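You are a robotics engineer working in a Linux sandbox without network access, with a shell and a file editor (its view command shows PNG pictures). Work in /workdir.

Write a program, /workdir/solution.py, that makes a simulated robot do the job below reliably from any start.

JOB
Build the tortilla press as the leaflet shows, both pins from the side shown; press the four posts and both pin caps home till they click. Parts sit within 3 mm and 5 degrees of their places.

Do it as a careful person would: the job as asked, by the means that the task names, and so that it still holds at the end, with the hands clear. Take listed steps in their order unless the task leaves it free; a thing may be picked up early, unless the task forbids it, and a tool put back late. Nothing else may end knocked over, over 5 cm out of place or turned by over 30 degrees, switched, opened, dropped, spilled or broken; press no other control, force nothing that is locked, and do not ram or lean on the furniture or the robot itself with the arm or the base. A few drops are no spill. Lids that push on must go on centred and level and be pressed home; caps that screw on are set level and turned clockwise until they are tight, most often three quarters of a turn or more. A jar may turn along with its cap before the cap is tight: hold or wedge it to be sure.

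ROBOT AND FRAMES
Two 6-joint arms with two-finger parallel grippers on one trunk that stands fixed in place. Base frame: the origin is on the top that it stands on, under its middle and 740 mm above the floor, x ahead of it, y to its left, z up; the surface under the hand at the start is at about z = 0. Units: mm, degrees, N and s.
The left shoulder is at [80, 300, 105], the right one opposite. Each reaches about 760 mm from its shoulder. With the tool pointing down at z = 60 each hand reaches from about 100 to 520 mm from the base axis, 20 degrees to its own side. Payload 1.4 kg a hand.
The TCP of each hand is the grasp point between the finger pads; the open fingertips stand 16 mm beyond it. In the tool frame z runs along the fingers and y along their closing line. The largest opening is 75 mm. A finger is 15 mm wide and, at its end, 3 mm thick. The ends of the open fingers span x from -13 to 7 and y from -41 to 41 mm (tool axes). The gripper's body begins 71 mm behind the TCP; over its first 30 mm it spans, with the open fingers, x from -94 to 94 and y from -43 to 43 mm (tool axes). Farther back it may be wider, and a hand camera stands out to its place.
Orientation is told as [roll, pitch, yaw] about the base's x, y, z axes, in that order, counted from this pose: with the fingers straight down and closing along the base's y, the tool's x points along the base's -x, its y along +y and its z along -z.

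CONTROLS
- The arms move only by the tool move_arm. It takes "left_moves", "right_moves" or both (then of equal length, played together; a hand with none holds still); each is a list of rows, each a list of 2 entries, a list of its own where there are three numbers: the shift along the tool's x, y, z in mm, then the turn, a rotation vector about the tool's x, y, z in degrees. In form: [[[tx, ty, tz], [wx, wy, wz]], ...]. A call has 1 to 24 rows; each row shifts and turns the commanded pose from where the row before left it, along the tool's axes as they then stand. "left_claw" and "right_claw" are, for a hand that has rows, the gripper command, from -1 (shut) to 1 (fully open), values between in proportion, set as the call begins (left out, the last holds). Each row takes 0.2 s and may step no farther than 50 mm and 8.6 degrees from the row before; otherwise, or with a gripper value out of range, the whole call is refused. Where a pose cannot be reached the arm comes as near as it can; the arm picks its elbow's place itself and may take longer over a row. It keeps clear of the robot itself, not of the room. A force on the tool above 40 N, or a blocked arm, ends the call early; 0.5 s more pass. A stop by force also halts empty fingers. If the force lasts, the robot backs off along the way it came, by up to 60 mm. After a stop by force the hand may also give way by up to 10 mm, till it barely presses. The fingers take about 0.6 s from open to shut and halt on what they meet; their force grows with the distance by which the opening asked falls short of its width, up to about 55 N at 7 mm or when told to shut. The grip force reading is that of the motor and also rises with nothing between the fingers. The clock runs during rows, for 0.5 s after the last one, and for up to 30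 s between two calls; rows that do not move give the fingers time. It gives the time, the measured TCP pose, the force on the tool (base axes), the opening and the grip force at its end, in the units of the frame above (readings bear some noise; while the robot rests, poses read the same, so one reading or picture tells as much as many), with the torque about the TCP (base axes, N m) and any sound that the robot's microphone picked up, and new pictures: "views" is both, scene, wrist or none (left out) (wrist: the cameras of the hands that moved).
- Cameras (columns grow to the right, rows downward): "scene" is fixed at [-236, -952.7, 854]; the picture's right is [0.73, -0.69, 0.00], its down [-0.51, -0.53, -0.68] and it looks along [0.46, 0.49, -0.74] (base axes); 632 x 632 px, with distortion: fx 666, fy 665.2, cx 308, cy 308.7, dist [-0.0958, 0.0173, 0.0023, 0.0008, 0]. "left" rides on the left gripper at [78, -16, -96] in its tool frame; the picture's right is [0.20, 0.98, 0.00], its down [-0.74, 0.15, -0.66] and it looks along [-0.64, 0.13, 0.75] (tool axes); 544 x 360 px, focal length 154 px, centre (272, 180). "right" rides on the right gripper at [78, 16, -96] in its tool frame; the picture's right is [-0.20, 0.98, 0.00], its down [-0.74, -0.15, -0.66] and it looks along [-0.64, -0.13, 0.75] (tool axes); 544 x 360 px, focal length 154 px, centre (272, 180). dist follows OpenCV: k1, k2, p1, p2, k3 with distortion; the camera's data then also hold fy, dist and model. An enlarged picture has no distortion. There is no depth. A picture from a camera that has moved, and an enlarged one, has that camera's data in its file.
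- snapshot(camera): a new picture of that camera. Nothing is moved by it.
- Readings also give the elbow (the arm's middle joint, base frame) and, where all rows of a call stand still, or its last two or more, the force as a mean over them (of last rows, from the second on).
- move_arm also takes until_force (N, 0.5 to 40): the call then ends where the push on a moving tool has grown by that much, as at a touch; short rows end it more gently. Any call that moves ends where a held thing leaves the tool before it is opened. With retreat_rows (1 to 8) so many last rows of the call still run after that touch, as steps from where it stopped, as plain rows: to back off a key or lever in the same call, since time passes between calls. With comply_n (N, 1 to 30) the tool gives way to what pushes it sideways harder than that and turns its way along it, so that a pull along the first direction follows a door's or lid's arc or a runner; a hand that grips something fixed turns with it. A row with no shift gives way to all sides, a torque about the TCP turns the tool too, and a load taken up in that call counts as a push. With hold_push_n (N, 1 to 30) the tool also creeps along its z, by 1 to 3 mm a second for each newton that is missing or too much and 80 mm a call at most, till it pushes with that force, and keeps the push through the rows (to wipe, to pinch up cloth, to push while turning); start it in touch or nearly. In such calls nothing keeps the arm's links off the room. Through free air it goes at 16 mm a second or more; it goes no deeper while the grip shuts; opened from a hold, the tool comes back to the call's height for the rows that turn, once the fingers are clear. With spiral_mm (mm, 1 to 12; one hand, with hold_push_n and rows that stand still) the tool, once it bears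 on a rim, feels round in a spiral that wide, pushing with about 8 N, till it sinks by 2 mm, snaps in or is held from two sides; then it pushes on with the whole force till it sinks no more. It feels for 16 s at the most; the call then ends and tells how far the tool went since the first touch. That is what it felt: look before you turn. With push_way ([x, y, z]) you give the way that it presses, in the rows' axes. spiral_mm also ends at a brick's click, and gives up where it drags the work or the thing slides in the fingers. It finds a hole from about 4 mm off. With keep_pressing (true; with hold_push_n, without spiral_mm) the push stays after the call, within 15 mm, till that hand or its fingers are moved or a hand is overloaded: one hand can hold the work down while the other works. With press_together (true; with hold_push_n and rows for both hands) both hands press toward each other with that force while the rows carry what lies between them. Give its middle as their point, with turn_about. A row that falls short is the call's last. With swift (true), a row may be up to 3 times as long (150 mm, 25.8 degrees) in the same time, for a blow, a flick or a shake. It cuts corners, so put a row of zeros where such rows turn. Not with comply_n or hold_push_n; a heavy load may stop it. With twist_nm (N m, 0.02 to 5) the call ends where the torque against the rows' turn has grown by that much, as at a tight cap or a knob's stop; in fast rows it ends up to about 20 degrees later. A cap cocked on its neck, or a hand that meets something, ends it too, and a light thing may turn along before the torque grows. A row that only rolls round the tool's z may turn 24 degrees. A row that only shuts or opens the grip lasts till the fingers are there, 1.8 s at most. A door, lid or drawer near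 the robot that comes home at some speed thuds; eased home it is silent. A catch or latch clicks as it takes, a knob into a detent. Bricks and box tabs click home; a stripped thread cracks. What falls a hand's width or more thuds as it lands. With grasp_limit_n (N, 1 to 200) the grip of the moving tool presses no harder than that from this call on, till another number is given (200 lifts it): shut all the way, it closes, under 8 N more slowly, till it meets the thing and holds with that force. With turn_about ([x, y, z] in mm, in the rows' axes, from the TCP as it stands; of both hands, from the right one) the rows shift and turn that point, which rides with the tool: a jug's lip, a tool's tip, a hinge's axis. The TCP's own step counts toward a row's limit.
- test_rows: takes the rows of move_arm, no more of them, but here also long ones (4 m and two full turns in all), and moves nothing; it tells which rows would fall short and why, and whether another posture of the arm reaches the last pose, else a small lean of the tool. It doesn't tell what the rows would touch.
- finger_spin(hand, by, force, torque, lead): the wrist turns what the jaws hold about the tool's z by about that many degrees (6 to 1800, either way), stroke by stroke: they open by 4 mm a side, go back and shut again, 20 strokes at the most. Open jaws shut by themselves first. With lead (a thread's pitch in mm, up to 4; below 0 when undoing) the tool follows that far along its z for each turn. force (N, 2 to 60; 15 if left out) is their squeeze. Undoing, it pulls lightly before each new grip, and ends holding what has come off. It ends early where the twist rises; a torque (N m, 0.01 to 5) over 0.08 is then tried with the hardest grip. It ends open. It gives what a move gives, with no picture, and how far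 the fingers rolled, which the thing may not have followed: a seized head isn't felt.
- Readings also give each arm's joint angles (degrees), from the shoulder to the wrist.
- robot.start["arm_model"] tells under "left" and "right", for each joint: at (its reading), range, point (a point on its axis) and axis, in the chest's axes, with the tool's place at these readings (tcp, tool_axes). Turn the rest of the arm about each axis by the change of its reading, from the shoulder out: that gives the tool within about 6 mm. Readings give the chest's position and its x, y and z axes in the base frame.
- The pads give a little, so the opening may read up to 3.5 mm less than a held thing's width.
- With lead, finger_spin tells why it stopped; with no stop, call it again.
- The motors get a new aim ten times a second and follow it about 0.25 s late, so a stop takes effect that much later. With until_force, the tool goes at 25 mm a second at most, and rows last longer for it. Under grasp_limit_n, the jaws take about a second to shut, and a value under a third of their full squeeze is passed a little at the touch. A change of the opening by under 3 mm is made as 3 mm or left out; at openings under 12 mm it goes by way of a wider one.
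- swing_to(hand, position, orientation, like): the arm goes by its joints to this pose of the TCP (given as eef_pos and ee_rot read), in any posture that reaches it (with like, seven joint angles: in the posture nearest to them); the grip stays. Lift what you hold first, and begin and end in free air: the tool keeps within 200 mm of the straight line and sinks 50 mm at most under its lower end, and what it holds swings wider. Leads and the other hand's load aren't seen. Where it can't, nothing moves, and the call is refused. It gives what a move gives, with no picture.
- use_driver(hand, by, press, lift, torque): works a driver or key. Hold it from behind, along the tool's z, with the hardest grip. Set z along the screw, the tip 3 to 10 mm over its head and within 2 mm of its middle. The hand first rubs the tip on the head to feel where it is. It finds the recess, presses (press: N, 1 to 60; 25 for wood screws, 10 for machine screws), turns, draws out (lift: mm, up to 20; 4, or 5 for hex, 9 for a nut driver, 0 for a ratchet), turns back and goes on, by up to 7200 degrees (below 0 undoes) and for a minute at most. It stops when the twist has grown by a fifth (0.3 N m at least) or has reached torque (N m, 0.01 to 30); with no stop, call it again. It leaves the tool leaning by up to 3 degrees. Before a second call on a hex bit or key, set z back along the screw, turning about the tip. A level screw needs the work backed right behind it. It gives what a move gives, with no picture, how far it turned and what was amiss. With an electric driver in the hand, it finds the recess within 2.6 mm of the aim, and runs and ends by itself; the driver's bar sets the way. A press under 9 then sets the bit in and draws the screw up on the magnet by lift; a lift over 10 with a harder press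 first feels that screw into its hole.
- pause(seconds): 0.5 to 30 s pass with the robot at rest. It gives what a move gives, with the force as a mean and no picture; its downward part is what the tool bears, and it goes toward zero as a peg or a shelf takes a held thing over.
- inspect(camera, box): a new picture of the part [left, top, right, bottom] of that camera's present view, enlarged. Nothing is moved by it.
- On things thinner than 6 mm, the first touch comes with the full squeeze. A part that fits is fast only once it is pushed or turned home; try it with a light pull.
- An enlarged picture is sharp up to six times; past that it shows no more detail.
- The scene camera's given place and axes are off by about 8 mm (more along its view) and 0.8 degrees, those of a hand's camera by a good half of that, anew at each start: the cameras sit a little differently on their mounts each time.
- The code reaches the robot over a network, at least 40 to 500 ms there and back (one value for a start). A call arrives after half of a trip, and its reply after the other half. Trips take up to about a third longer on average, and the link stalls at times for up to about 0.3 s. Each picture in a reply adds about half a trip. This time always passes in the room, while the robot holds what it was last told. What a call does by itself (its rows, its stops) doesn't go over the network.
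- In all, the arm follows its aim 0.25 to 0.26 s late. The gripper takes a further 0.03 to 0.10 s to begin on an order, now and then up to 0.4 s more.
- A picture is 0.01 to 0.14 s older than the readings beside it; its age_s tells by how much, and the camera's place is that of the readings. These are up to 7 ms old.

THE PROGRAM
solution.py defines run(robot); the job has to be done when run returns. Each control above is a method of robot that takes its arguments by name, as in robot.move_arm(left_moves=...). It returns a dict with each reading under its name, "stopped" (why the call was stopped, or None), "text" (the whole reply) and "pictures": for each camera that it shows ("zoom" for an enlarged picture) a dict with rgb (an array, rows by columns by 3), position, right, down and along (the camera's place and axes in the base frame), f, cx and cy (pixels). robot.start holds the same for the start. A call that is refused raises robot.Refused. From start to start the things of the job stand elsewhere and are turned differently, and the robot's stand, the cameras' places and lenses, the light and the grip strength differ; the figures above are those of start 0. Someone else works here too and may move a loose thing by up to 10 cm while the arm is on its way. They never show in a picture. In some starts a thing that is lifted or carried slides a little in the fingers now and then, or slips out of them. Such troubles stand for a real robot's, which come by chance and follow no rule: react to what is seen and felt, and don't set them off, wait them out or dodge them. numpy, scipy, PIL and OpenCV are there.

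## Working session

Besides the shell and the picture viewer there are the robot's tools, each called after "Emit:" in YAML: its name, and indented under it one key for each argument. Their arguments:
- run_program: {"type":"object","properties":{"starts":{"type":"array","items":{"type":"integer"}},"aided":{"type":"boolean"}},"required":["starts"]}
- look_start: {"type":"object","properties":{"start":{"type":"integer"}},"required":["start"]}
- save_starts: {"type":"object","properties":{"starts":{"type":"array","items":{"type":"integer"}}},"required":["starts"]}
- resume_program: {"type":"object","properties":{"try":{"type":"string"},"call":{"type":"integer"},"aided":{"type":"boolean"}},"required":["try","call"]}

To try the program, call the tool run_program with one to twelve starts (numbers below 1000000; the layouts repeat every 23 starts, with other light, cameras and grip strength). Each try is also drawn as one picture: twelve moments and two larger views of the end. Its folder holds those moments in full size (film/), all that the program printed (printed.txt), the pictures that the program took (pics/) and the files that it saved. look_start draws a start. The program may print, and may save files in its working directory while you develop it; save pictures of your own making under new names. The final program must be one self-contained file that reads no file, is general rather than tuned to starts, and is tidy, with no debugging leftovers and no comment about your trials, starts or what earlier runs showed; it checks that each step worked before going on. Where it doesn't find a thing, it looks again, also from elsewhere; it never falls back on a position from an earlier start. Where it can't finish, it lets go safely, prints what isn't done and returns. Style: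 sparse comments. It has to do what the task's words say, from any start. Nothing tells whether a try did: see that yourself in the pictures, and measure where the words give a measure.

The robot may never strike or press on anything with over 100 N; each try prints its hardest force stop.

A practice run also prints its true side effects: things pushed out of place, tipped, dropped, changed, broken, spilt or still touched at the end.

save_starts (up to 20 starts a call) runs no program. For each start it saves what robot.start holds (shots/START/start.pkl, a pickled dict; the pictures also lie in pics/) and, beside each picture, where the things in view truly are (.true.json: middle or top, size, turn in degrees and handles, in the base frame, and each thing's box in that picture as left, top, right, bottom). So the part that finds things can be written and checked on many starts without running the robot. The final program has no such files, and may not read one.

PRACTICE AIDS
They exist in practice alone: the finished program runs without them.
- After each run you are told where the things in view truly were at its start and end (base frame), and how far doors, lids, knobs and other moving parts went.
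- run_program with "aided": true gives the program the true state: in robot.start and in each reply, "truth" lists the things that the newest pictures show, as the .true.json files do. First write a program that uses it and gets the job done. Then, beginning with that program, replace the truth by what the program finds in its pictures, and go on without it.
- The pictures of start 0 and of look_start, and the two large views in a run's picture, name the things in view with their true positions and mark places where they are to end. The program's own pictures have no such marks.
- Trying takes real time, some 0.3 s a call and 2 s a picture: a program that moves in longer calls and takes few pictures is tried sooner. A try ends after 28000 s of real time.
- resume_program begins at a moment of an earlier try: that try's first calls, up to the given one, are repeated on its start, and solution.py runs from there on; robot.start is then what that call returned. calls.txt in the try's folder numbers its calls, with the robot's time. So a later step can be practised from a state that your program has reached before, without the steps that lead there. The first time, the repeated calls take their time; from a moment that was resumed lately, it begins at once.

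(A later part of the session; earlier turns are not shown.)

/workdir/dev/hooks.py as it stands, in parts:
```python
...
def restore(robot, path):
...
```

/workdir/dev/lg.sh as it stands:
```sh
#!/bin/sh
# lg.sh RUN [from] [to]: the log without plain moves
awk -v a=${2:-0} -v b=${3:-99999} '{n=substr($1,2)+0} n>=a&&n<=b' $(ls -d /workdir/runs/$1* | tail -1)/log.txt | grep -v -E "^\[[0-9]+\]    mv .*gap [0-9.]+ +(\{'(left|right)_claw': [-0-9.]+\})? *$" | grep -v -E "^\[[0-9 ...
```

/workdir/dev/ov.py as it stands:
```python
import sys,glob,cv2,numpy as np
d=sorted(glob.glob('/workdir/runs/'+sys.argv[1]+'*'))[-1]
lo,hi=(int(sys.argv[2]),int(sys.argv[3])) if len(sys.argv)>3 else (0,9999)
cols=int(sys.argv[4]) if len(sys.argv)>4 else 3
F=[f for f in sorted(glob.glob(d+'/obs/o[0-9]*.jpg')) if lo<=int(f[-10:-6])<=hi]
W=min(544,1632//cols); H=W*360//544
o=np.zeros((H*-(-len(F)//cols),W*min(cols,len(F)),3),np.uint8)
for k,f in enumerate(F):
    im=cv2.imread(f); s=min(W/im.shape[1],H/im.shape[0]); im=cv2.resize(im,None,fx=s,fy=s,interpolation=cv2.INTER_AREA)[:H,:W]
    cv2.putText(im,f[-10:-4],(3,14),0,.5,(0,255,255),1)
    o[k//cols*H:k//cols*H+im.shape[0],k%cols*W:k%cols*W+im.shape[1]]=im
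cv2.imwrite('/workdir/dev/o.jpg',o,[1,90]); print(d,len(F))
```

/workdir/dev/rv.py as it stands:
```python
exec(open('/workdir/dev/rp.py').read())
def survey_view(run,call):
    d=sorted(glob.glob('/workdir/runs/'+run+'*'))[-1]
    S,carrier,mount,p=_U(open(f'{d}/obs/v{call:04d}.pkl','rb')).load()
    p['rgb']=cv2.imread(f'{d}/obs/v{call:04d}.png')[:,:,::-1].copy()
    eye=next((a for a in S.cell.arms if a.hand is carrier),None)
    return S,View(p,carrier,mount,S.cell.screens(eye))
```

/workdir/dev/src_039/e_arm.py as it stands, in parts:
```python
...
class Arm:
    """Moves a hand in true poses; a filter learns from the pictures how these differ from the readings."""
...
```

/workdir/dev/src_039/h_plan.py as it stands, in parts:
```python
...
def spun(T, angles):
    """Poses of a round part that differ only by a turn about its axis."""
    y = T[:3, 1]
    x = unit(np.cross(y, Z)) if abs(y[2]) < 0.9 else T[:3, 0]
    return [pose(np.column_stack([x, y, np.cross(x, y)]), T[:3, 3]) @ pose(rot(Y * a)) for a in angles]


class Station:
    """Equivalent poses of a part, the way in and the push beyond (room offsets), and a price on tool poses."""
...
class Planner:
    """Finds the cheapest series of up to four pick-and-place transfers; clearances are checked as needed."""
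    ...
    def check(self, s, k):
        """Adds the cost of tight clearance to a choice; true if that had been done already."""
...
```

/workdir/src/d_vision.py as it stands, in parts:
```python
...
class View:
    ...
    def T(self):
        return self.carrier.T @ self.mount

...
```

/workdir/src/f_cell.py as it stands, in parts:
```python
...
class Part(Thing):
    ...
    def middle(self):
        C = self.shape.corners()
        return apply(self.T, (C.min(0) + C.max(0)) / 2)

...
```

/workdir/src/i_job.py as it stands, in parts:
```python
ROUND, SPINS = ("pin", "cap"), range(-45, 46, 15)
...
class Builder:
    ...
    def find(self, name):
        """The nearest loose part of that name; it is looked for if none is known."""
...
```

```bash
cd /workdir; cat src/g_find.py
```

```text
POSTS = {"short post": (24, 60, HINGE_X), "tall post": (32, 84, FULCRUM_X)}
Bar = namedtuple("Bar", "seat x z hold hover clear pitch")
BARS = {"lid": Bar(shift(0, 0, DECK), HINGE_X, 57, (4.5, 32, (-10, 0, 10)), (18, 0, 70), 26, 0),
        "lever": Bar(shift(0, 0, DECK + 42), FULCRUM_X, 81, (15, 14, (-12, 0, 12)), (0, 0, 52), 9, 4)}
SMALL = (*POSTS, "pin", "cap")
PARTS = ("base", "lid", "lever", *SMALL)
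HALF_TURN = pose(rot(180 * Z))
UPRIGHT = (np.eye(3),)
ON_ANY_FACE = (rot(90 * X), rot(90 * Y), np.eye(3), rot(180 * X))

# A spot is a dark place that tells a part's ends apart: its point, two lighter points beside it, and its normal.
Kind = namedtuple("Kind", "shape count colour fill enough rests flip spots contrast", defaults=(0.75, 0.8, UPRIGHT, None, (), 0.2))


def holes(x, y, z):
    return [np.array([(x, side * y, z), (x + 7.2, side * y, z), (x - 7.2, side * y, z), side * Y]) for side in (-1, 1)]


def post_kind(name, colour):
    width, height, _ = POSTS[name]
    return Kind(post_shape(width, height), 2, colour, rests=ON_ANY_FACE, flip=about(height / 2 * Z, 180 * Y), spots=holes(0, 8, height - 15))


KINDS = {
    "base": Kind(base_shape(), 1, "wood", flip=HALF_TURN),
    "lid": Kind(lid_shape(), 1, "wood", flip=HALF_TURN),
    "board": Kind(board_shape(), 1, "wood", flip=HALF_TURN, contrast=0.65,
                  spots=[np.array([(x, y, z), (-27, 10, 8), (24, 5, 8), Z]) for x, y, z in CAP_PLACES]),
    "rack": Kind(rack_shape(), 1, "wood"),
    "crate": Kind(crate_shape(), 1, "wood"),
    "leaflet": Kind(leaflet_shape(), 1, "paper", 0.5),
    "lever": Kind(lever_shape(), 1, "red", enough=0.74, flip=about(10.5 * X, 180 * Z),
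                  spots=[np.array([(125, 0, 27), (80, 0, 24), (65, 0, 24), Z])] + holes(FULCRUM_X, 15, 12)),
    "tall post": post_kind("tall post", "red"),
    "jar": Kind(jar_shape(), 2, "red", 0.3, 0.5),
    "short post": post_kind("short post", "brown"),
    "pin": Kind(pin_shape(), 2, "brass", 0.5, 0.66, (rot(-4 * X),)),
    "cap": Kind(cap_shape(), 2, "black", rests=(np.eye(3), rot(90 * X), rot(-90 * X)), flip=HALF_TURN, spots=holes(0, 9, 0)[:1]),
}
Sighting = namedtuple("Sighting", "score seen oriented flat thing")


def core_of(name):
    """Points that show a thing's own colour from every side."""
    if name == "jar":
        return 18 * Z + 18 * spokes(Z, 10)
    if name == "leaflet":
        return np.array([(-99 + 155 * s, y, 265 * s) for s in (0.05, 0.33, 0.62, 0.9) for y in (-190, -95, 0, 95, 190)])
    solid = KINDS[name].shape.solids[0]
    return np.vstack([solid.centre, solid.centre + 0.62 * (solid.corners[::len(solid.corners) // 8] - solid.centre)])


def floors(things, P):
    """The height of the top that a small part would lie on at each point."""
    out = np.zeros(len(P))
    for thing in things:
        if KINDS[thing.name].colour == "wood":
            solid = thing.shape.solids[0]
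            top = apply(thing.T, solid.corners)[:, 2].max()
            within = solid.distance(apply(inv(thing.T), P * (1, 1, 0) + (top - 4) * Z)) < 0
            out[within] = np.maximum(out[within], round(top, 1))
    return out


class Finder:
    """Finds things in one view by their colour and their edges."""

    def __init__(self, cell, view):
        self.cell, self.view, self.depth_doubt = cell, view, 4.0
        self.tones = np.log(cv2.GaussianBlur(view.rgb.astype(np.float32), (0, 0), 1.0) + 12)
        r, g, b = np.moveaxis(self.tones, 2, 0)
        hues = np.dstack([r - g, g - b, g])
        uv = view.project(table_grid(10))
        table = self.at(hues, uv[view.inside(uv) & ~self.at(self.cover(0), uv)])
        table = table[(np.abs(table[:, :2] - 0.04) < 0.14).all(1) & (table[:, 2] > 4)]
        red, yellow, light = np.moveaxis(hues - (np.median(table, 0) if len(table) > 30 else (0.04, 0.05, 5)), 2, 0)
        grey = (np.abs(red) < 0.15) & (np.abs(yellow) < 0.12)
        self.colours = {
            "wood": (yellow > 0.11) & (yellow < 0.7) & (red < 0.75 * yellow + 0.1),
            "red": (red > 0.25) & (red > 0.9 * yellow),
            "brown": (red > 0.11) & (red < 0.55) & (red > yellow) & (light < 0),
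            "brass": (yellow > 0.42) & (red < 0.65 * yellow),
            "black": grey & (light < -0.5),
            "grey": grey,
            "paper": (red < 0.2) & (yellow < 0.25) & (light > -0.45),
        }

    def at(self, image, uv):
        uv = np.clip(np.rint(uv), 0, self.view.size - 1).astype(int)
        return image[uv[..., 1], uv[..., 0]]

    def cover(self, level, colour=None):
        """The pixels that are taken by the robot and by known things that rise above a level or have that colour."""
        view, mask = self.view, np.zeros(self.view.size[::-1], np.uint8)
        for thing, _ in view.screens:
            alike = thing.name in KINDS and KINDS[thing.name].colour == colour
            for solid in thing.shape.solids:
                P = apply(thing.T, solid.corners)
                C = apply(inv(view.T), P)
                if (alike or P[:, 2].max() > level + 3) and (C[:, 2] > 15).sum() > 2:
                    hull = cv2.convexHull(np.int32(view.pixels(C[C[:, 2] > 15]).clip(-9000, 9000)))
                    cv2.fillConvexPoly(mask, hull, 1)
        return mask > 0

    def guesses(self, name, shape, fell=None):
        """The likeliest poses from a search over all places, turns and ways to rest; near where it fell it may lean on things."""
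        kind, view, core = KINDS[name], self.view, core_of(name)
        rests, keep = kind.rests, 7
        size = np.ptp(shape.corners(), axis=0).max()
        step, found = np.clip(size / 24, 2.5, 10), []
        yaws = {"jar": [0], "leaflet": range(-27, 28, 3)}.get(name, np.arange(0, 360, np.clip(900 / size, 4, 15)))
        grid = table_grid(step)
        grid = grid[view.inside(view.project(grid), -view.f * size / 600) & (apply(inv(view.T), grid)[:, 2] > 60)]
        grid[:, 2] = floors(self.cell.things, grid) if name in SMALL else 0
        if fell is not None:
            rests, keep = [*rests, *(rot(angle * axis) @ R for R in rests[:2] for axis in (X, Y) for angle in (-38, -18, 18, 38))], 4
            grid = grid[np.linalg.norm(grid[:, :2] - fell[:2], axis=1) < 190] * (1, 1, 0) + 12 * Z
        for level in np.unique(grid[:, 2]):
            # 1: the right colour, 0: hidden, -1: another colour
            cover, own = self.cover(level if fell is None else DECK + PLATE, kind.colour), self.colours[kind.colour]
            cover[[0, -1]] = cover[:, [0, -1]] = True
            fitting = np.where(cover, 0, np.where(own, 1, -1)).astype(np.int8)
            ground = cover | ~own & (self.colours["grey"] | self.colours["wood"] & (level > 0))
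            for R in rests:
                rest = pose(R, -(R @ core.mean(0)) * (1, 1, 0) - (shape.corners() @ R[2]).min() * Z)
                halo = spokes(Z, 12) * (np.ptp(apply(rest, shape.corners()), axis=0) * 0.7 + 14)
                P = grid[grid[:, 2] == level]
                if size < 100:
                    P = P[self.at(fitting, view.project(P + apply(rest, core.mean(0)))) > 0]
                for yaw in yaws:
                    T = flat(0, 0, yaw) @ rest
                    votes = self.at(fitting, view.project(P[:, None] + apply(T, core)))
                    places = P[((votes > 0).mean(1) > 0.29) & ((votes < 0).mean(1) <= 1 - kind.fill)]
                    if size < 100:
                        places = places[self.at(ground, view.project(places[:, None] + apply(flat(0, 0, yaw), halo))).mean(1) > 0.6]
                    found += self.rate(shape, T, places, step)
        out, k = [], np.ptp(shape.corners(), axis=0).argmax()

        def alike(T, U):
            cos = T[:3, k] @ U[:3, k]
            return np.linalg.norm(apply(T - U, core.mean(0))) < size / 3 and (abs(cos) if name in SMALL else cos) > 0.9

        for _, T in sorted(found, key=lambda f: -f[0]):
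            if len(out) < keep and not any(alike(T, U) for U in out):
                out.append(T)
        return out

    def rate(self, shape, T, places, step):
        view, out = self.view, []
        tiles = np.floor(places[:, :2] / (0.3 * view.T[2, 3] + 60)) @ (1, 100)
        for tile in np.unique(tiles):
            poses = np.tile(T, ((tiles == tile).sum(), 1, 1))
            poses[:, :3, 3] += places[tiles == tile]
            middle = poses[len(poses) // 2]
            edges = shape.outline(apply(inv(middle), view.T[:3, 3]))
            scale = view.f / np.linalg.norm(middle[:3, 3] - view.T[:3, 3])
            score = view.agreement([a[::1 + len(a) // 70] for a in edges], poses, max(2.0, 0.6 * step * scale))
            out += [(score[k], poses[k]) for k in np.argsort(-score)[:4]]
        return out

    def judge(self, thing):
        """How well the picture bears a thing out, what share of it can be seen, and how dark its spots are."""
        view, kind = self.view, KINDS[thing.name]
        samples = view.samples(thing, 3.0)
        whole = len(view.samples(thing, 3.0, True)[0])
        if len(samples[0]) < 12:
            return 0.0, 0.0, 0.0
        share = edge_rows(view, thing, samples, 0.9)[2] @ samples[2] / samples[2].sum()
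        core = apply(thing.T, core_of(thing.name))
        fill = self.at(self.colours[kind.colour], view.project(core))[view.shows(core, thing)]
        darks = []
        for spot in kind.spots:
            P, normal = apply(thing.T, spot[:3]), thing.T[:3, :3] @ spot[3]
            if view.shows(P, thing).all() and normal @ unit(view.T[:3, 3] - P[0]) > 0.3:
                tones = self.at(self.tones[..., 0], view.project(P))
                darks.append(np.clip((tones[1:].min() - tones[0] - kind.contrast) / 0.2, -1, 1))
        dark = np.mean(darks or [0])
        return share * min(1, 0.3 + fill.sum() / max(len(fill), 1) / kind.fill) + 0.1 * dark, len(samples[0]) / whole, dark

    def refine(self, thing, slack, lean=0.0):
        size, ray = np.ptp(thing.corners(), axis=0).max(), unit(thing.middle() - self.view.T[:3, 3])
        tilt = lean + 0.06 * self.depth_doubt + 0.3
        root = np.diag([slack, slack, 0.3 + lean * size / 200, tilt, tilt, min(8, 120 * slack / size)])
        root[:3, 2] += self.depth_doubt * ray
        spread = (shift(*thing.middle()), root)
        tie = Tie(None, thing, *spread)
        thing.T = search([self.view], thing, [spread], 1800 if lean else 480)
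        fit([(self.view, thing)], [thing], [tie], 3 + size / 100)
        return self.judge(thing)

    def denies(self, thing):
        """Whether the place of a known thing is in plain sight and the thing is not there."""
        T = thing.T
        score, seen, _ = self.refine(thing, 3)
        thing.T = T
        return seen > 0.7 and score < KINDS[thing.name].enough - 0.3

    def sight(self, name, shape, T, lean=0.0, before=None):
        """Refines a guess, and the same one turned end for end unless a pose before tells; with lean it need not lie flat."""
        kind = KINDS[name]
        thing = Part(name, shape, T @ kind.flip if before is not None and T[:3, 0] @ before[:3, 0] < 0 else T)
        slack = np.clip(np.ptp(shape.corners(), axis=0).max() / 30, 2, 7) * (1 + lean / 10)
        first = (*self.refine(thing, slack, lean), thing)
        if kind.flip is None or before is not None or first[0] < 0.4:
            return Sighting(*first[:2], True, not lean, thing)
        twin = Part(name, shape, thing.T @ kind.flip)
        worse, (score, seen, dark, thing) = sorted([first, (*self.refine(twin, 1.5), twin)], key=lambda r: r[0])
        told = not kind.spots or dark > -0.1 and dark - worse[2] > 0.7 and (dark > 0 or name == "cap")
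        return Sighting(score, seen, told and score - worse[0] > 0.06, not lean, thing)

    def land(self, thing):
        """Fits a thing that may lean, and moves it along the line of sight till it rests on what is known."""
        for lean in (9, 0):
            ray = unit(thing.middle() - self.view.T[:3, 3])
            thing.T = shift(*-50 * ray) @ thing.T
            thing.T = shift(*self.cell.drop(thing, ray) * ray) @ thing.T
            if lean:
                self.refine(thing, 4, lean)
        return thing.T

    def sightings(self, part, shape):
        name, enough = part.name, KINDS[part.name].enough
        holders = self.cell.named("base" if name in BARS else "board")
        places = [shift(*p) for p in {"pin": PIN_PLACES, "cap": CAP_PLACES}.get(name, ())]
        before = part.T if name in ("base", "board") else None
        out = [self.sight(name, shape, T, 0, before) for T in self.guesses(name, shape)] if holders or not places else []
        if name in PARTS[1:]:
            fallen = [] if part.T is None else [shift(0, 0, -depth) @ part.T for depth in {0, self.cell.drop(part)}]
            doubtful = [s.thing.T for s in sorted(out, key=lambda s: -s.score) if s.score > 0.4 and s.seen > 0.6 and (fallen or s.score < enough)][:2]
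            if fallen and name in (*POSTS, "pin"):
                doubtful = [self.land(Part(name, shape, T)) for T in doubtful + self.guesses(name, shape, part.middle())]
            for T in doubtful + fallen:
                s = self.sight(name, shape, T, 9)
                if -7 < s.thing.corners()[:, 2].min() < 75:
                    out.append(s._replace(score=s.score - 0.04))
        if before is not None:
            s = self.sight(name, shape, before, 0, before)
            out.append(s._replace(score=s.score + (0.25 if name == "base" else 0.05)))
        for holder in holders:
            for place in [BARS[name].seat] if name in BARS and part.T is not None else places:
                thing = Part(name, shape, holder.T @ place, holder)
                score, seen, _ = self.refine(thing, 2.5 if name in BARS else 0.8)
                out.append(Sighting(score + (0.1 if name in BARS else 0.27), seen, True, False, thing))
        return sorted(out, key=lambda s: -s.score)


class Survey:
    """Looks for missing things, first with the scene camera, then with the hands' cameras where it has not seen."""
    STEP = 20

    def __init__(self, cell):
        self.cell, self.grid = cell, table_grid(self.STEP)
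        self.missing = [Part(name, kind.shape) for name, kind in KINDS.items() for _ in range(kind.count)]
        self.unseen, self.hints, self.spent = np.ones(len(self.grid)), [], {}
        self.riders, self.trained, self.aligned, self.mislaid = [], [], False, set()

    def forget(self, thing):
        if thing in self.cell.things:
            self.cell.things.remove(thing)
            (self.riders if thing.built else self.missing).append(thing)
            self.mislaid.add(thing.name)
            for other in [t for t in self.cell.things if t.parent is thing]:
                self.forget(other)

    def whole(self, part):
        """A missing part's shape with all that is built onto it."""
        shape = part.shape
        for rider in self.riders:
            shape = shape.joined(rider.shape, inv(part.T) @ rider.T) if rider.parent is part else shape
        return shape

    def clashes(self, thing):
        """Whether it would take up room that something else has."""
        solid = thing.shape.solids[0]
        inner = apply(thing.T, np.vstack([solid.centre, solid.centre + 0.6 * (solid.corners - solid.centre)]))
        inner[:, 2] += max(0, -thing.corners()[:, 2].min())
        return self.cell.gaps(inner, np.zeros(len(inner))).min() < -1.5

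    def reach(self, P):
        return np.min([np.linalg.norm(P - arm.chain.foot, axis=-1) for arm in self.cell.arms], 0)

    def take(self, finder, part, found, lies_flat):
        cell, view = self.cell, finder.view
        self.missing.remove(part)
        if part.T is None:
            part.T = found.T
        cell.things += [t for t in self.riders if t.parent is part]
        self.riders = [t for t in self.riders if t.parent is not part]
        cell.carry(part, found.T)
        level = floors(cell.things, part.middle()[None])[0] if part.name in SMALL else 0
        below = [t for t in cell.things if level and floors([t], part.middle()[None])[0] == level]
        part.parent, part.floor = found.parent or next(iter(below), None), level if lies_flat else None
        part.doubt = np.array([5, 5, 0.3, 0.5, 0.5, 2.5] if lies_flat else [1.5, 1.5, 0.3, 0.3, 0.3, 0.8] if found.parent else [5, 5, 4, 4, 4, 4])
        part.level()
        cell.things.append(part)
        view.screens.append((part, 0.7))
        if part.name == "base":
            cell.keep_in_sight(apply(part.T, [(x, y, 50) for x in range(-130, 131, 20) for y in range(-100, 101, 25)]))
        if view.carrier is cell.scene and not self.aligned and KINDS[part.name].colour == "wood":
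            self.align(view)
            finder.depth_doubt = max(4.0, finder.depth_doubt / 2)

    def align(self, view):
        """Corrects the scene camera's height and tilt, so that what it has found lies flat on the table."""
        things, scene = self.cell.things, self.cell.scene
        ties = [Tie(None, t, shift(*t.middle()), (30, 30, 0.1, 0.03, 0.03, 5)) for t in things]
        ties.append(Tie(None, Thing(T=camera_pose(self.cell.picture("scene"))), scene.T, (7, 7, 12, 0.7, 0.7, 0.7)))
        ties[-1].b = scene
        for width in (14.0, 3.0):
            fit([(view, t) for t in things], things + [scene], ties, width)

    def plain(self, s, view):
        """Whether enough of a thing was seen; a small one that leans has to be seen whole and from near by."""
        if s.thing.name in SMALL and not s.flat and not s.thing.parent:
            return s.seen > 0.8 and s.score > KINDS[s.thing.name].enough + 0.05 and view.carrier is not self.cell.scene
        return s.seen > (0.65 if s.thing.name == "leaflet" else 0.5)

    def examine(self, view, names=KINDS, doubting=False):
        finder, cell = Finder(self.cell, view), self.cell
        if view.carrier is cell.scene and not self.aligned:
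            finder.depth_doubt = 20.0
        for thing in [t for t in cell.things if doubting and not t.built and t.name != "base"]:
            if thing in cell.things and finder.denies(thing):
                log('  gone', thing.name, thing.middle().round())
                self.forget(thing)
        view.screens = cell.screens(next((arm for arm in cell.arms if arm.hand is view.carrier), None))
        # The wooden things are much alike, so the best sightings among them are taken first.
        for name, extra in [(n, 0.1) for n in names if KINDS[n].colour == "wood"] + [(n, 0) for n in names]:
            wanted = [t for t in self.missing if t.name == name]
            for s in finder.sightings(wanted[-1], self.whole(wanted[-1])) if wanted else ():
                if wanted and s.seen > 0.15 and s.score > KINDS[name].enough - 0.15 and not self.clashes(s.thing):
                    log('  sight', name, '%.2f %.2f %d' % s[:3], s.thing.middle().round())
                    if s.score > KINDS[name].enough + extra and s.oriented and self.plain(s, view):
                        self.take(finder, wanted.pop(), s.thing, s.flat)
                    elif self.reach(s.thing.middle()) < 680:
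                        self.hints.append((s.score * min(1, 0.5 + s.seen) + 0.3 * (name == "leaflet"), s.thing))
        self.aligned = self.aligned or bool(cell.things)
        P = self.grid + np.outer(floors(cell.things, self.grid) + 10, Z)
        sharp = view.f / np.linalg.norm(P - view.T[:3, 3], axis=1) > 0.7
        self.unseen[sharp & view.shows(P)] *= 0.1

    def look_from(self, arm, target):
        cell = self.cell
        plain = cell.view(arm, cell.picture(arm.side))
        anchors = [t for t in cell.things if KINDS[t.name].colour == "wood" and not t.built]
        shown = [len(plain.samples(t)[0]) for t in anchors]
        if max(shown, default=0) > 25:
            anchor = anchors[int(np.argmax(shown))]
            try:
                cell.observe(arm, [anchor], anchor.corners())
            except Lost:
                self.forget(anchor)
        self.examine(cell.mosaic(arm, target + 185 * spokes(Z, 12), 1.4))
        if not cell.named("leaflet"):
            self.examine(cell.view(arm, cell.robot.snapshot(camera=arm.side)["pictures"][arm.side]), ["leaflet"])

    def next_target(self, needed, thorough):
        """Where to look next, from how far and in which directions; None if there is no need to."""
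        cell, names = self.cell, [t.name for t in self.missing]
        urgent = [t for t in self.missing if t.name in needed]
        if not urgent and not (thorough and self.missing):
            return None
        self.hints = sorted([(w, t) for w, t in self.hints if t.name in names and (t in urgent or not self.clashes(t))], key=lambda h: h[0])
        while self.hints and self.hints[-1][0] > 0.6:
            thing = self.hints[-1][1]
            self.hints = [(w, t) for w, t in self.hints if np.linalg.norm(t.middle() - thing.middle()) > 60]
            visits = self.spent[tuple(thing.middle() // 70)] = self.spent.get(tuple(thing.middle() // 70), 0) + 1
            if visits <= 2 and thing.name == "leaflet":
                return thing.middle(), 420, [unit(thing.T[:3, 0] - 0.8 * Z)]
            if visits <= 2 + 2 * (thing.name in needed):
                side = rot(50 * (visits // 3) * Z) @ thing.T[:3, 1] * (1, 1, 0) * (-1) ** visits
                return thing.middle(), 230 if thing.name == "cap" else 330, [unit(side * (thing.name in SMALL) - Z)]
        places = [t.middle() for t in urgent if t.T is not None] or [t.middle() for t in cell.things if t.name in PARTS] or [(300, 0, 0)]
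        near = np.linalg.norm(self.grid[:, None] - places, axis=2).min(1)
        interest = self.unseen * (np.exp(-(near / 170) ** 2) + 0.15 * bool(urgent)) * (self.reach(self.grid) < 620) * (self.grid[:, 0] > 0)
        interest = cv2.GaussianBlur(interest.reshape(len(np.unique(self.grid[:, 1])), -1), (0, 0), 70 / self.STEP).ravel()
        return (self.grid[interest.argmax()], 340, [-Z]) if urgent or interest.max() > 0.25 else None

    def run(self, needed=(), thorough=False):
        """Looks for what is needed and for what has been mislaid; if thorough, for all that may stand in the way."""
        cell, grid = self.cell, table_grid(60)
        self.unseen, self.spent, self.hints = np.ones(len(self.grid)), {}, []
        self.examine(cell.mosaic(None, np.vstack([grid, grid + 270 * Z]), 1.5), doubting=True)
        needed = {*needed, *self.mislaid}
        self.hints += [(0.62, t) for t in self.missing if t.name in needed and t.T is not None]
        for _ in range(14):
            fresh = [arm for arm in cell.arms if arm not in self.trained and cell.named("base")][:1]
            choice = (cell.named("base")[0].middle(), 330, [-Z]) if fresh else self.next_target(needed | self.mislaid, thorough)
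            if choice is None:
                break
            self.trained += fresh
            arm = cell.overlook(*choice, fresh)
            log('survey', [t.name for t in self.missing], choice[0].round(), arm and arm.side)
            if arm:
                self.look_from(arm, choice[0])
                cell.park(arm)
            self.unseen[np.linalg.norm(self.grid - choice[0], axis=1) < 90] *= 0.3
        self.mislaid.clear()
```

```bash
cd /workdir; cat dev/off.py; sh dev/lg.sh 042_start147 0 480 220 | grep -E "examined|plan|TROUBLE|gone|survey|refus|reach|obs.*0\.[0-4][0-9] [a-z]" | cut -c1-330 | head -60
```

```text
import sys,glob,json,os
os.makedirs('/tmp/off',exist_ok=True); os.chdir('/tmp/off')
exec(compile(''.join(open(f).read() for f in sorted(glob.glob('/workdir/src/*.py')))+open('/workdir/dev/hooks.py').read(),'all','exec'))
class R: start={}; Refused=Exception
[0] drop plan {'tall post': {2}, 'lever': {0}, 'cap': {1}}
[22] examined (1812, 1974) 217s [('lid', 274, 252), ('board', 217, -352), ('rack', 262, -187), ('crate', 357, 579), ('base', 352, -3), ('leaflet', 583, -42), ('lever', 447, 271), ('tall post', 419, -139), ('tall post', 1
[25] survey ['short post', 'pin'] [352. -3. 13.] left
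[28] examined (531, 544) 1s []
[33] survey ['short post', 'pin'] [351. -3. 13.] right
[36] examined (565, 544) 1s []
[41] survey ['short post', 'pin'] [ 453. -213. 7.] right
[44] examined (487, 544) 2s [('short post', 457, -203)]
[50] survey ['pin'] [ 140. -400. 0.] left
[53] examined (624, 545) 1s [('pin', 229, -371)]
[56] plan short post 31.1 2.4s | r w24/37 tilt -22>-22 to [356. 11. 46.] | l w24/37 tilt 30>-60 to [326. 7. 80.] | l w16/29 tilt -22>-22 to [447. 23. 69.]
[72] plan short post 23.6 0.2s | l w24/37 tilt 30>-60 to [326. 7. 80.] | l w16/29 tilt -22>-22 to [447. 23. 69.]
[92] plan short post 14.3 0.0s | l w16/29 tilt -22>-22 to [447. 23. 69.]
[127] plan short post 30.6 10.1s | l w24/37 tilt -7>-7 to [349. 46. 47.] | l w24/37 tilt 30>-60 to [322. 8. 61.] | r w16/29 tilt -23>-23 to [448. -24. 69.]
[132] obs l ['0.14 0.18 0.18 short post', '-0.08 0.13 0.13 short post', '-0.01 0.24 0.24 short post'] short post: [ 0. -0. 0. -0. 0. -0.]
[132] TROUBLE the short post is not seen where it was expected ['attempt:2357', 'g:2558', 'fit_post:2017', 'fetch:2002', 'pick2:2581', 'pick:1903', 'observe2:2442', 'observe:1021']
[148] examined (1813, 1983) 9s []
[152] survey ['short post'] [ 128. -112. 8.] left
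[155] examined (533, 544) 3s [('short post', 62, -148)]
[171] plan short post 31.0 5.0s | r w24/37 tilt 15>15 to [352. -4. 47.] | l w24/37 tilt -53>38 to [319. -59. 64.] | r w16/29 tilt -22>-23 to [448. -24. 69.]
[177] mv r 3 t 272.7 [66.3, -163.0, 59.1] F [0.7, -0.1, 1.1] gap 37.2 ["right hand out of reach, approached as far as the arm can: row 1 (row 1: the arm would meet the robot's body; short by 4.0 mm and 0.0 degrees)"]
[178] mv r 3 t 273.7 [66.5, -163.1, 58.6] F [-0.2, 0.6, 1.4] gap 37.2 ["right hand out of reach, approached as far as the arm can: row 1 (row 1: the arm would meet the robot's body; short by 5.0 mm and 0.0 degrees)"]
[179] mv r 3 t 274.7 [66.4, -163.1, 58.6] F [-0.2, -0.1, 2.2] gap 37.2 ["right hand out of reach, approached as far as the arm can: row 1 (row 1: the arm would meet the robot's body; short by 6.0 mm and 0.0 degrees)"]
[179] TROUBLE the right hand does not get to its aim ['attempt:2357', 'g:2558', 'fit_post:2017', 'fetch:2002', 'pick2:2581', 'pick:1911', 'settle:794']
[194] examined (1813, 1983) 1s []
[211] plan short post 31.9 8.9s | l w24/37 tilt -30>-30 to [349. 52. 46.] | r w24/37 tilt 30>-60 to [331. -68. 80.] | r w16/29 tilt -23>-23 to [448. -24. 69.]
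[232] plan short post 23.7 0.2s | r w24/37 tilt 30>-60 to [332. -68. 80.] | r w16/29 tilt -23>-23 to [448. -24. 69.]
[254] plan short post 14.3 0.0s | r w16/29 tilt -22>-23 to [448. -24. 69.]
[276] plan tall post 9.2 0.0s | r w32/45 tilt -8>-8 to [246. 15. 94.]
[309] plan tall post 19.8 1.6s | r w32/45 tilt -30>60 to [382. -68. 74.] | r w16/29 tilt -15>-15 to [246. -30. 94.]
[329] plan tall post 10.3 0.0s | r w16/29 tilt -15>-15 to [246. -30. 94.]
[343] TROUBLE the right hand was stopped on its way ['attempt:2357', 'g:2558', 'fit_post:2032', 'travel:1151']
[358] examined (1813, 1983) 6s [('tall post', 200, -107)]
[364] plan tall post 18.1 5.0s | l w32/45 tilt 30>-60 to [318. 60. 104.] | l w32/45 tilt -7>-7 to [248. -27. 94.]
[386] plan tall post 8.6 0.0s | l w32/45 tilt -8>-7 to [248. -27. 94.]
[414] plan lid 10.7 0.0s | l w30/46 tilt -15>-15 to [364. -4. 67.]
[453] TROUBLE no hand can bring the pin to its place ['attempt:2357', 'g:2558', 'fit_pin:2255', 'fetch:1998', 'plan:1986', 'solve2:2451', 'solve:1796']
[471] examined (1813, 1983) 1s []
[475] TROUBLE no hand can bring the pin to its place ['attempt:2357', 'g:2558', 'fit_pin:2255', 'fetch:1998', 'plan:1986', 'solve2:2451', 'solve:1796']
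```

```bash
cd /workdir; cat > dev/u7.py <<'E'
exec(open('/workdir/dev/off.py').read())
b=restore(R, sys.argv[1])[0]
for t in b.cell.things: print(t.name, t.middle().round(1), 'axis', t.T[:3,1].round(2), 'floor', t.floor, 'parent', t.parent and t.parent.name, t.built)
E
ls runs/042_start147 | tr '\n' ' '; python3 dev/u7.py '042_start147/cp_04*fit_pin.pkl'; grep -E "sight pin" runs/042_start147/log.txt | head -20; python3 dev/ov.py 042_start147 50 54 2
```

```text
calls.txt cp_0056_fit_post.pkl cp_0116_fit_post.pkl cp_0158_fit_post.pkl cp_0194_fit_post.pkl cp_0276_fit_post.pkl cp_0304_fit_post.pkl cp_0358_fit_post.pkl cp_0414_lay.pkl cp_0449_fit_pin.pkl cp_0471_fit_pin.pkl cp_0489_fit_pin.pkl cp_0507_fit_pin.pkl cp_0525_fit_pin.pkl cp_0543_fit_pin.pkl cp_0561_fit_pin.pkl cp_0579_fit_pin.pkl cp_0597_fit_pin.pkl cp_0615_fit_pin.pkl cp_0633_fit_pin.pkl cp_0651_fit_pin.pkl film film.png log.txt obs pics printed.txt solution.py lid [365.9  -3.5  46.3] axis [-0.02  1.   -0.  ] floor None parent base True
board [ 223.3 -355.2   10. ] axis [ 0.05  1.   -0.  ] floor 0 parent None False
rack [ 265.6 -188.1   10. ] axis [-0.01  1.    0.  ] floor 0 parent None False
crate [356.7 579.   20. ] axis [-0. -1. -0.] floor 0 parent None False
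base [351.9  -3.9  48. ] axis [-0.02  1.   -0.  ] floor 0 parent None False
leaflet [583.4 -42.4 132.5] axis [0.06 1.   0.  ] floor 0 parent None False
lever [447.3 271.3  24.5] axis [-1.   -0.08  0.  ] floor 0 parent None False
jar [219.9 402.8  40.5] axis [-0.  1. -0.] floor 0 parent None False
jar [331.  402.1  40.5] axis [-0.  1.  0.] floor 0 parent None False
pin [ 223.6 -359.6   22. ] axis [ 0.05  1.   -0.  ] floor None parent board False
cap [ 275.4 -383.1   17.4] axis [ 0.05  1.   -0.  ] floor None parent board False
cap [ 278.6 -323.5   17.2] axis [ 0.06  1.   -0.  ] floor None parent board False
pin [ 235.9 -374.6   16.9] axis [ 0.06  1.   -0.  ] floor 8.0 parent board False
[22]   sight pin 1.09 0.95 1 [ 217. -356.   22.]
[22]   sight pin 0.58 1.00 1 [ 258. -416.   15.]
[22]   sight pin 0.53 0.48 1 [ 162. -351.   22.]
[22]   sight pin 0.52 0.98 1 [ 258. -415.   15.]
[53]   sight pin 0.90 0.53 1 [ 229. -371.   14.]
/workdir/runs/042_start147 2
```

View /workdir/dev/o.jpg

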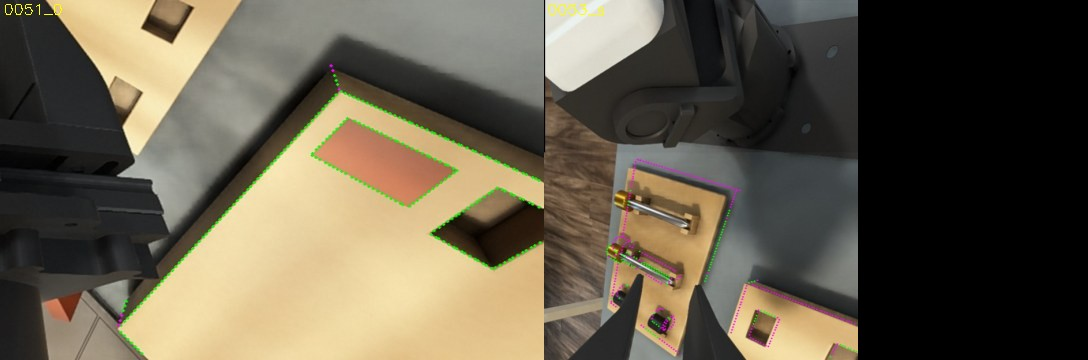

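```bash
cd /workdir; sh dev/lg.sh 042_start138 803 850 200 | grep -v sight | cut -c1-170; echo; sh dev/lg.sh 042_start140 712 770 200 | grep -v sight | cut -c1-170
```

```text
[803] FOUND [([225.0, -649.0, 17.0], np.float64(8.1))] TRUE [([223.0, -656.0, 12.0], 12, 90), ([389.0, -365.0, 56.0], 3, 90)]
[803] checkpoint fit_pin
[803] checkpoint review
[808] obs rw ['1.61 0.77 0.77 base'] base: [ 0.3 -0. 0.2 0. -0. 0. ] lever: [ 0. -0.4 0.3 0. 0. -0.1]
[808] checkpoint lay
[808] lay lever [0.2 0.4 0.3] [-0.2 -0.8]
[821] plan pin 19.1 3.4s | r w18/29 tilt 0>4 to [ 254. -204. 21.] | r w18/29 tilt 11>21 to [ 183. -422. 92.]
[824] obs r ['1.61 0.68 0.68 pin', '1.59 0.69 0.69 pin', '1.50 0.66 0.66 pin'] board: [-2.1 -2.5 -0.6 -0.4 0.3 0.3] pin: [ 6.8 -2.7 -1.1 0.4 -0.5 -2.6]
[827] obs r ['1.62 0.67 0.67 pin', '1.63 0.69 0.69 pin', '1.61 0.69 0.69 pin'] board: [-0.4 -0.1 -0.3 -0. 0. -0.1] pin: [ 0.3 -0.4 -0.3 -0. -0. -0.1]
[835] obs r ['1.53 0.76 0.76 pin', '1.54 0.82 0.82 pin'] base: [-4.5 0.7 -0.5 0.1 0.1 -0.3] pin: [ 0.2 2.5 -4.2 -2.3 -0.1 0.1]
[837] obs r ['1.72 0.86 0.86 pin'] base: [ 0.2 0.1 0.1 0. -0.1 -0.2] pin: [ 0.1 0.4 -0.5 -0.3 -0.1 0.1]
[842] plan pin 12.0 0.4s | r w18/29 tilt 15>21 to [ 183. -422. 92.]
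[847] obs r ['1.43 0.49 0.49 pin', '1.41 0.48 0.48 pin', '1.41 0.49 0.49 pin'] base: [-0. 0. 0. 0. 0. -0.] pin: [-0. 0. -0. -0. -0. 0.]
[847] TROUBLE the pin is not seen where it was expected ['attempt:2357', 'g:2558', 'fit_pin:2255', 'fetch:2002', 'pick2:2581', 'pick:1903', 'observe2:2442', 'observe:1021

[712] obs rw ['1.60 0.77 0.77 lever'] base: [-1.9 0.6 -0.3 0.1 0.2 -0.1] lever: [-1.5 0. 0.2 1.2 0.5 0.1]
[712] lay lever [0.9 0.6 1. ] [0.9 1. ]
[712] checkpoint fit_pin
[730] plan pin 14.7 7.1s | l w18/29 tilt 0>4 to [ 230. -115. 21.] | r w18/29 tilt -6>-14 to [ 235. -299. 92.]
[735] obs l ['0.97 0.14 0.14 pin', '1.10 0.18 0.18 pin', '0.97 0.14 0.14 pin'] crate: [ 0. -0. 0. 0. -0. -0.] pin: [-0. -0. 0. -0. -0. -0.]
[735] TROUBLE the pin is not seen where it was expected ['attempt:2357', 'g:2558', 'fit_pin:2255', 'fetch:2002', 'pick2:2581', 'pick:1903', 'observe2:2442', 'observe:1021
[747] examined (1708, 1812) 2s []
[751] survey ['pin'] [290. 265. 49.] right
[752] obs r ['0.27 0.29 0.29 crate', '0.25 0.30 0.30 crate', '0.70 0.95 0.95 crate'] crate: [ 39.4 -11.2 -1.8 0.1 0.2 -0.5]
[754] examined (360, 830) 3s [('pin', 364, 354)]
[757] FOUND [([344.0, -601.0, 17.0], None)] TRUE [([444.0, -168.0, 56.0], 2, 90), ([349.0, -575.0, 17.0], 174, 90)]
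[757] checkpoint fit_pin
[757] checkpoint review
[762] obs rw ['1.68 0.83 0.83 lever'] base: [-1. 0.5 -0.8 -0.1 0.1 0. ] lever: [-0.8 0.3 -1.1 0.1 0.2 0. ]
[762] checkpoint lay
[762] lay lever [1. 0.3 0.9] [1. 0.8]
[763] plan pin 14.7 1.0s | l w18/29 tilt 0>4 to [ 230. -115. 21.] | r w18/29 tilt -6>-14 to [ 235. -299. 92.]
[768] obs l ['0.97 0.02 0.02 pin', '0.88 0.00 0.00 pin', '0.75 0.02 0.02 pin'] crate: [ 0. -0.1 0. -0.3 -0.1 -0. ] pin: [-0. 0. 0. 0. -0. 0.]
[768] TROUBLE the pin is not seen where it was expected ['attempt:2357', 'g:2558', 'fit_pin:2255', 'fetch:2002', 'pick2:2581', 'pick:1903', 'observe2:2442', 'observe:1021
```

```bash
cd /workdir; sed -n '/^def lever_shape/,/^def rack_shape/p' src/c_shapes.py | head -70; cat > dev/u8.py <<'E'
exec(open('/workdir/dev/off.py').read())
b=restore(R, sys.argv[1])[0]
Arm.can_hold=lambda s,T: True
name=sys.argv[2]
part=b.find(name); print(part.middle().round(1), part.T[:3,1].round(2))
grasps={'pin':pin_grasps}[name]()
P=Planner(b.cell, part, grasps, [Station(spun(part.T, SPINS))]*2)
n=len(grasps)
for k in range(2*n):
    for _ in range(7):
        if np.isfinite(P.costs[0][:,k].min()): P.check(0,k)
c=P.costs[0].min(0); print([(('l','r')[k//n], k%n, round(c[k],1)) for k in np.argsort(c)[:12]])
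E
python3 dev/u8.py '042_start159/cp_0492_fit_pin.pkl' pin;  python3 dev/u8.py '042_start139/cp_0540_fit_pin.pkl' pin
```

```text
def lever_shape():
    s = Shape().box((-120, -15, 0), (141, 15, 24))
    for side in (-1, 1):
        s.ring(np.array([FULCRUM_X, 15 * side, 12]), side * Y, BORE, weight=2.0)
    knob = 125 * X
    return s.rod(knob + 36 * Z, knob + 42 * Z, 14.4).ring(knob + 42 * Z, Z, 14.4, True).solid(beam(knob + 24 * Z, knob + 49 * Z, 8))


def pin_shape():
    s = Shape().rod(-8 * Y, 7.6 * Y, 8.9).rod(7.6 * Y, 79 * Y, 4).rod(79 * Y, 84 * Y, 4, 1.5)
    return s.ring(-8 * Y, -Y, 8.8, True).ring(7.6 * Y, Y, 8.8, True).ring(84 * Y, Y, 1.5, True)


def cap_shape():
    s, radial = Shape().rod(-9 * Y, 7.6 * Y, 8.85).rod(7.6 * Y, 9 * Y, 8.85, 7.45), spokes(Y, 80)
    s.add(7.6 * Y + 8.85 * radial, np.cross(Y, radial), (radial + Y) / 2 ** 0.5, radial, 0.7)
    return s.ring(-9 * Y, -Y, 8.85, True).ring(9 * Y, Y, 7.45, True).ring(-9 * Y, -Y, 5.35, weight=0.5)


def rack_shape():
[ 310.2 -190.5    8.9] [ 0.07  1.   -0.  ]
[('l', np.int64(0), np.float64(inf)), ('l', np.int64(1), np.float64(inf)), ('l', np.int64(2), np.float64(inf)), ('l', np.int64(3), np.float64(inf)), ('l', np.int64(4), np.float64(inf)), ('l', np.int64(5), np.float64(inf)), ('l', np.int64(6), np.float64(inf)), ('l', np.int64(7), np.float64(inf)), ('l', np.int64(8), np.float64(inf)), ('l', np.int64(9), np.float64(inf)), ('l', np.int64(10), np.float64(inf)), ('l', np.int64(11), np.float64(inf))]
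[ 277.8 -332.2   16.9] [-0.16  0.99 -0.  ]
[('l', np.int64(0), np.float64(inf)), ('l', np.int64(1), np.float64(inf)), ('l', np.int64(2), np.float64(inf)), ('l', np.int64(3), np.float64(inf)), ('l', np.int64(4), np.float64(inf)), ('l', np.int64(5), np.float64(inf)), ('l', np.int64(6), np.float64(inf)), ('l', np.int64(7), np.float64(inf)), ('l', np.int64(8), np.float64(inf)), ('l', np.int64(9), np.float64(inf)), ('l', np.int64(10), np.float64(inf)), ('l', np.int64(11), np.float64(inf))]
```

```bash
cd /workdir; grep -E "sight pin" runs/042_start139/log.txt | head -12; echo; grep -E "sight pin" runs/042_start159/log.txt | head -14; echo; grep -E "sight pin|examined" runs/042_start140/log.txt | head -12 | cut -c1-400; cat dev/u4.py; ls runs/042_start139/obs | grep -E "^v" | tr '\n' ' ' | cut -c1-400
```

```text
[19]   sight pin 1.12 0.95 1 [ 259. -352.   22.]
[19]   sight pin 1.10 0.97 1 [ 204. -363.   23.]
[517]   sight pin 0.87 1.00 1 [ 280. -331.   15.]

[43]   sight pin 1.08 1.00 1 [ 241. -255.   23.]
[43]   sight pin 0.93 1.00 1 [ 296. -255.   24.]
[451]   sight pin 0.81 0.58 1 [ 227. -256.   33.]
[451]   sight pin 0.74 0.60 1 [ 216. -265.   57.]
[451]   sight pin 0.68 0.94 1 [ 225. -277.   37.]
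[457]   sight pin 0.73 0.89 1 [ 314. -189.   15.]

[19] examined (1676, 1811) 35s [('base', 340, -245), ('lid', 217, 15), ('board', 235, -426), ('leaflet', 573, -287), ('tall post', 377, -403), ('tall post', 452, -508), ('short post', 60, -616), ('short post', 467, -385)]
[25] examined (519, 544) 3s []
[32] examined (360, 544) 4s []
[40] examined (547, 544) 4s [('lever', 380, 11)]
[47]   sight pin 0.72 1.00 1 [290. 265.  46.]
[47] examined (495, 545) 15s [('crate', 293, 356), ('pin', 290, 265)]
[56] examined (360, 877) 6s []
[65] examined (552, 544) 3s []
[73] examined (476, 544) 5s []
[81] examined (543, 544) 1s []
[89]   sight pin 0.52 0.99 1 [228. 280.  46.]
[89] examined (500, 544) 5s [('jar', 313, 171)]
exec(open('/workdir/dev/rv.py').read())
import sys
run,name=sys.argv[1],sys.argv[2].replace('_',' '); ims=[]
for call in map(int,sys.argv[3:]):
    S,v=survey_view(run,call); F=Finder(S.cell,v); part=[t for t in S.missing if t.name==name][-1]
    t=time.time(); out=F.sightings(part,S.whole(part)); print(call,'%.1fs'%(time.time()-t))
    for s in out[:5]: print('   ','%.2f %.2f %d %d'%s[:4],s.thing.middle().round(),'low %.0f'%s.thing.corners()[:,2].min(),'up',s.thing.T[2,:3].round(2),'clash',S.clashes(s.thing))
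    if out:
        im=_draw(v,[out[0].thing]); c=v.project(out[0].thing.middle()).astype(int); r=int(90*v.f/np.linalg.norm(out[0].thing.middle()-v.T[:3,3]))
        ims.append(cv2.resize(cv2.getRectSubPix(im,(2*r,2*r),tuple(map(float,c))),(400,400)))
if ims: sheet(ims,4,400)
v0019.pkl v0019.png v0025.pkl v0025.png v0026.pkl v0026.png v0034.pkl v0034.png v0035.pkl v0035.png v0043.pkl v0043.png v0044.pkl v0044.png v0052.pkl v0052.png v0060.pkl v0060.png v0068.pkl v0068.png v0076.pkl v0076.png v0084.pkl v0084.png v0092.pkl v0092.png v0101.pkl v0101.png v0252.pkl v0252.png v0258.pkl v0258.png v0285.pkl v0285.png v0291.pkl v0291.png v0414.pkl v0414.png v0420.pkl v0420.png 
```

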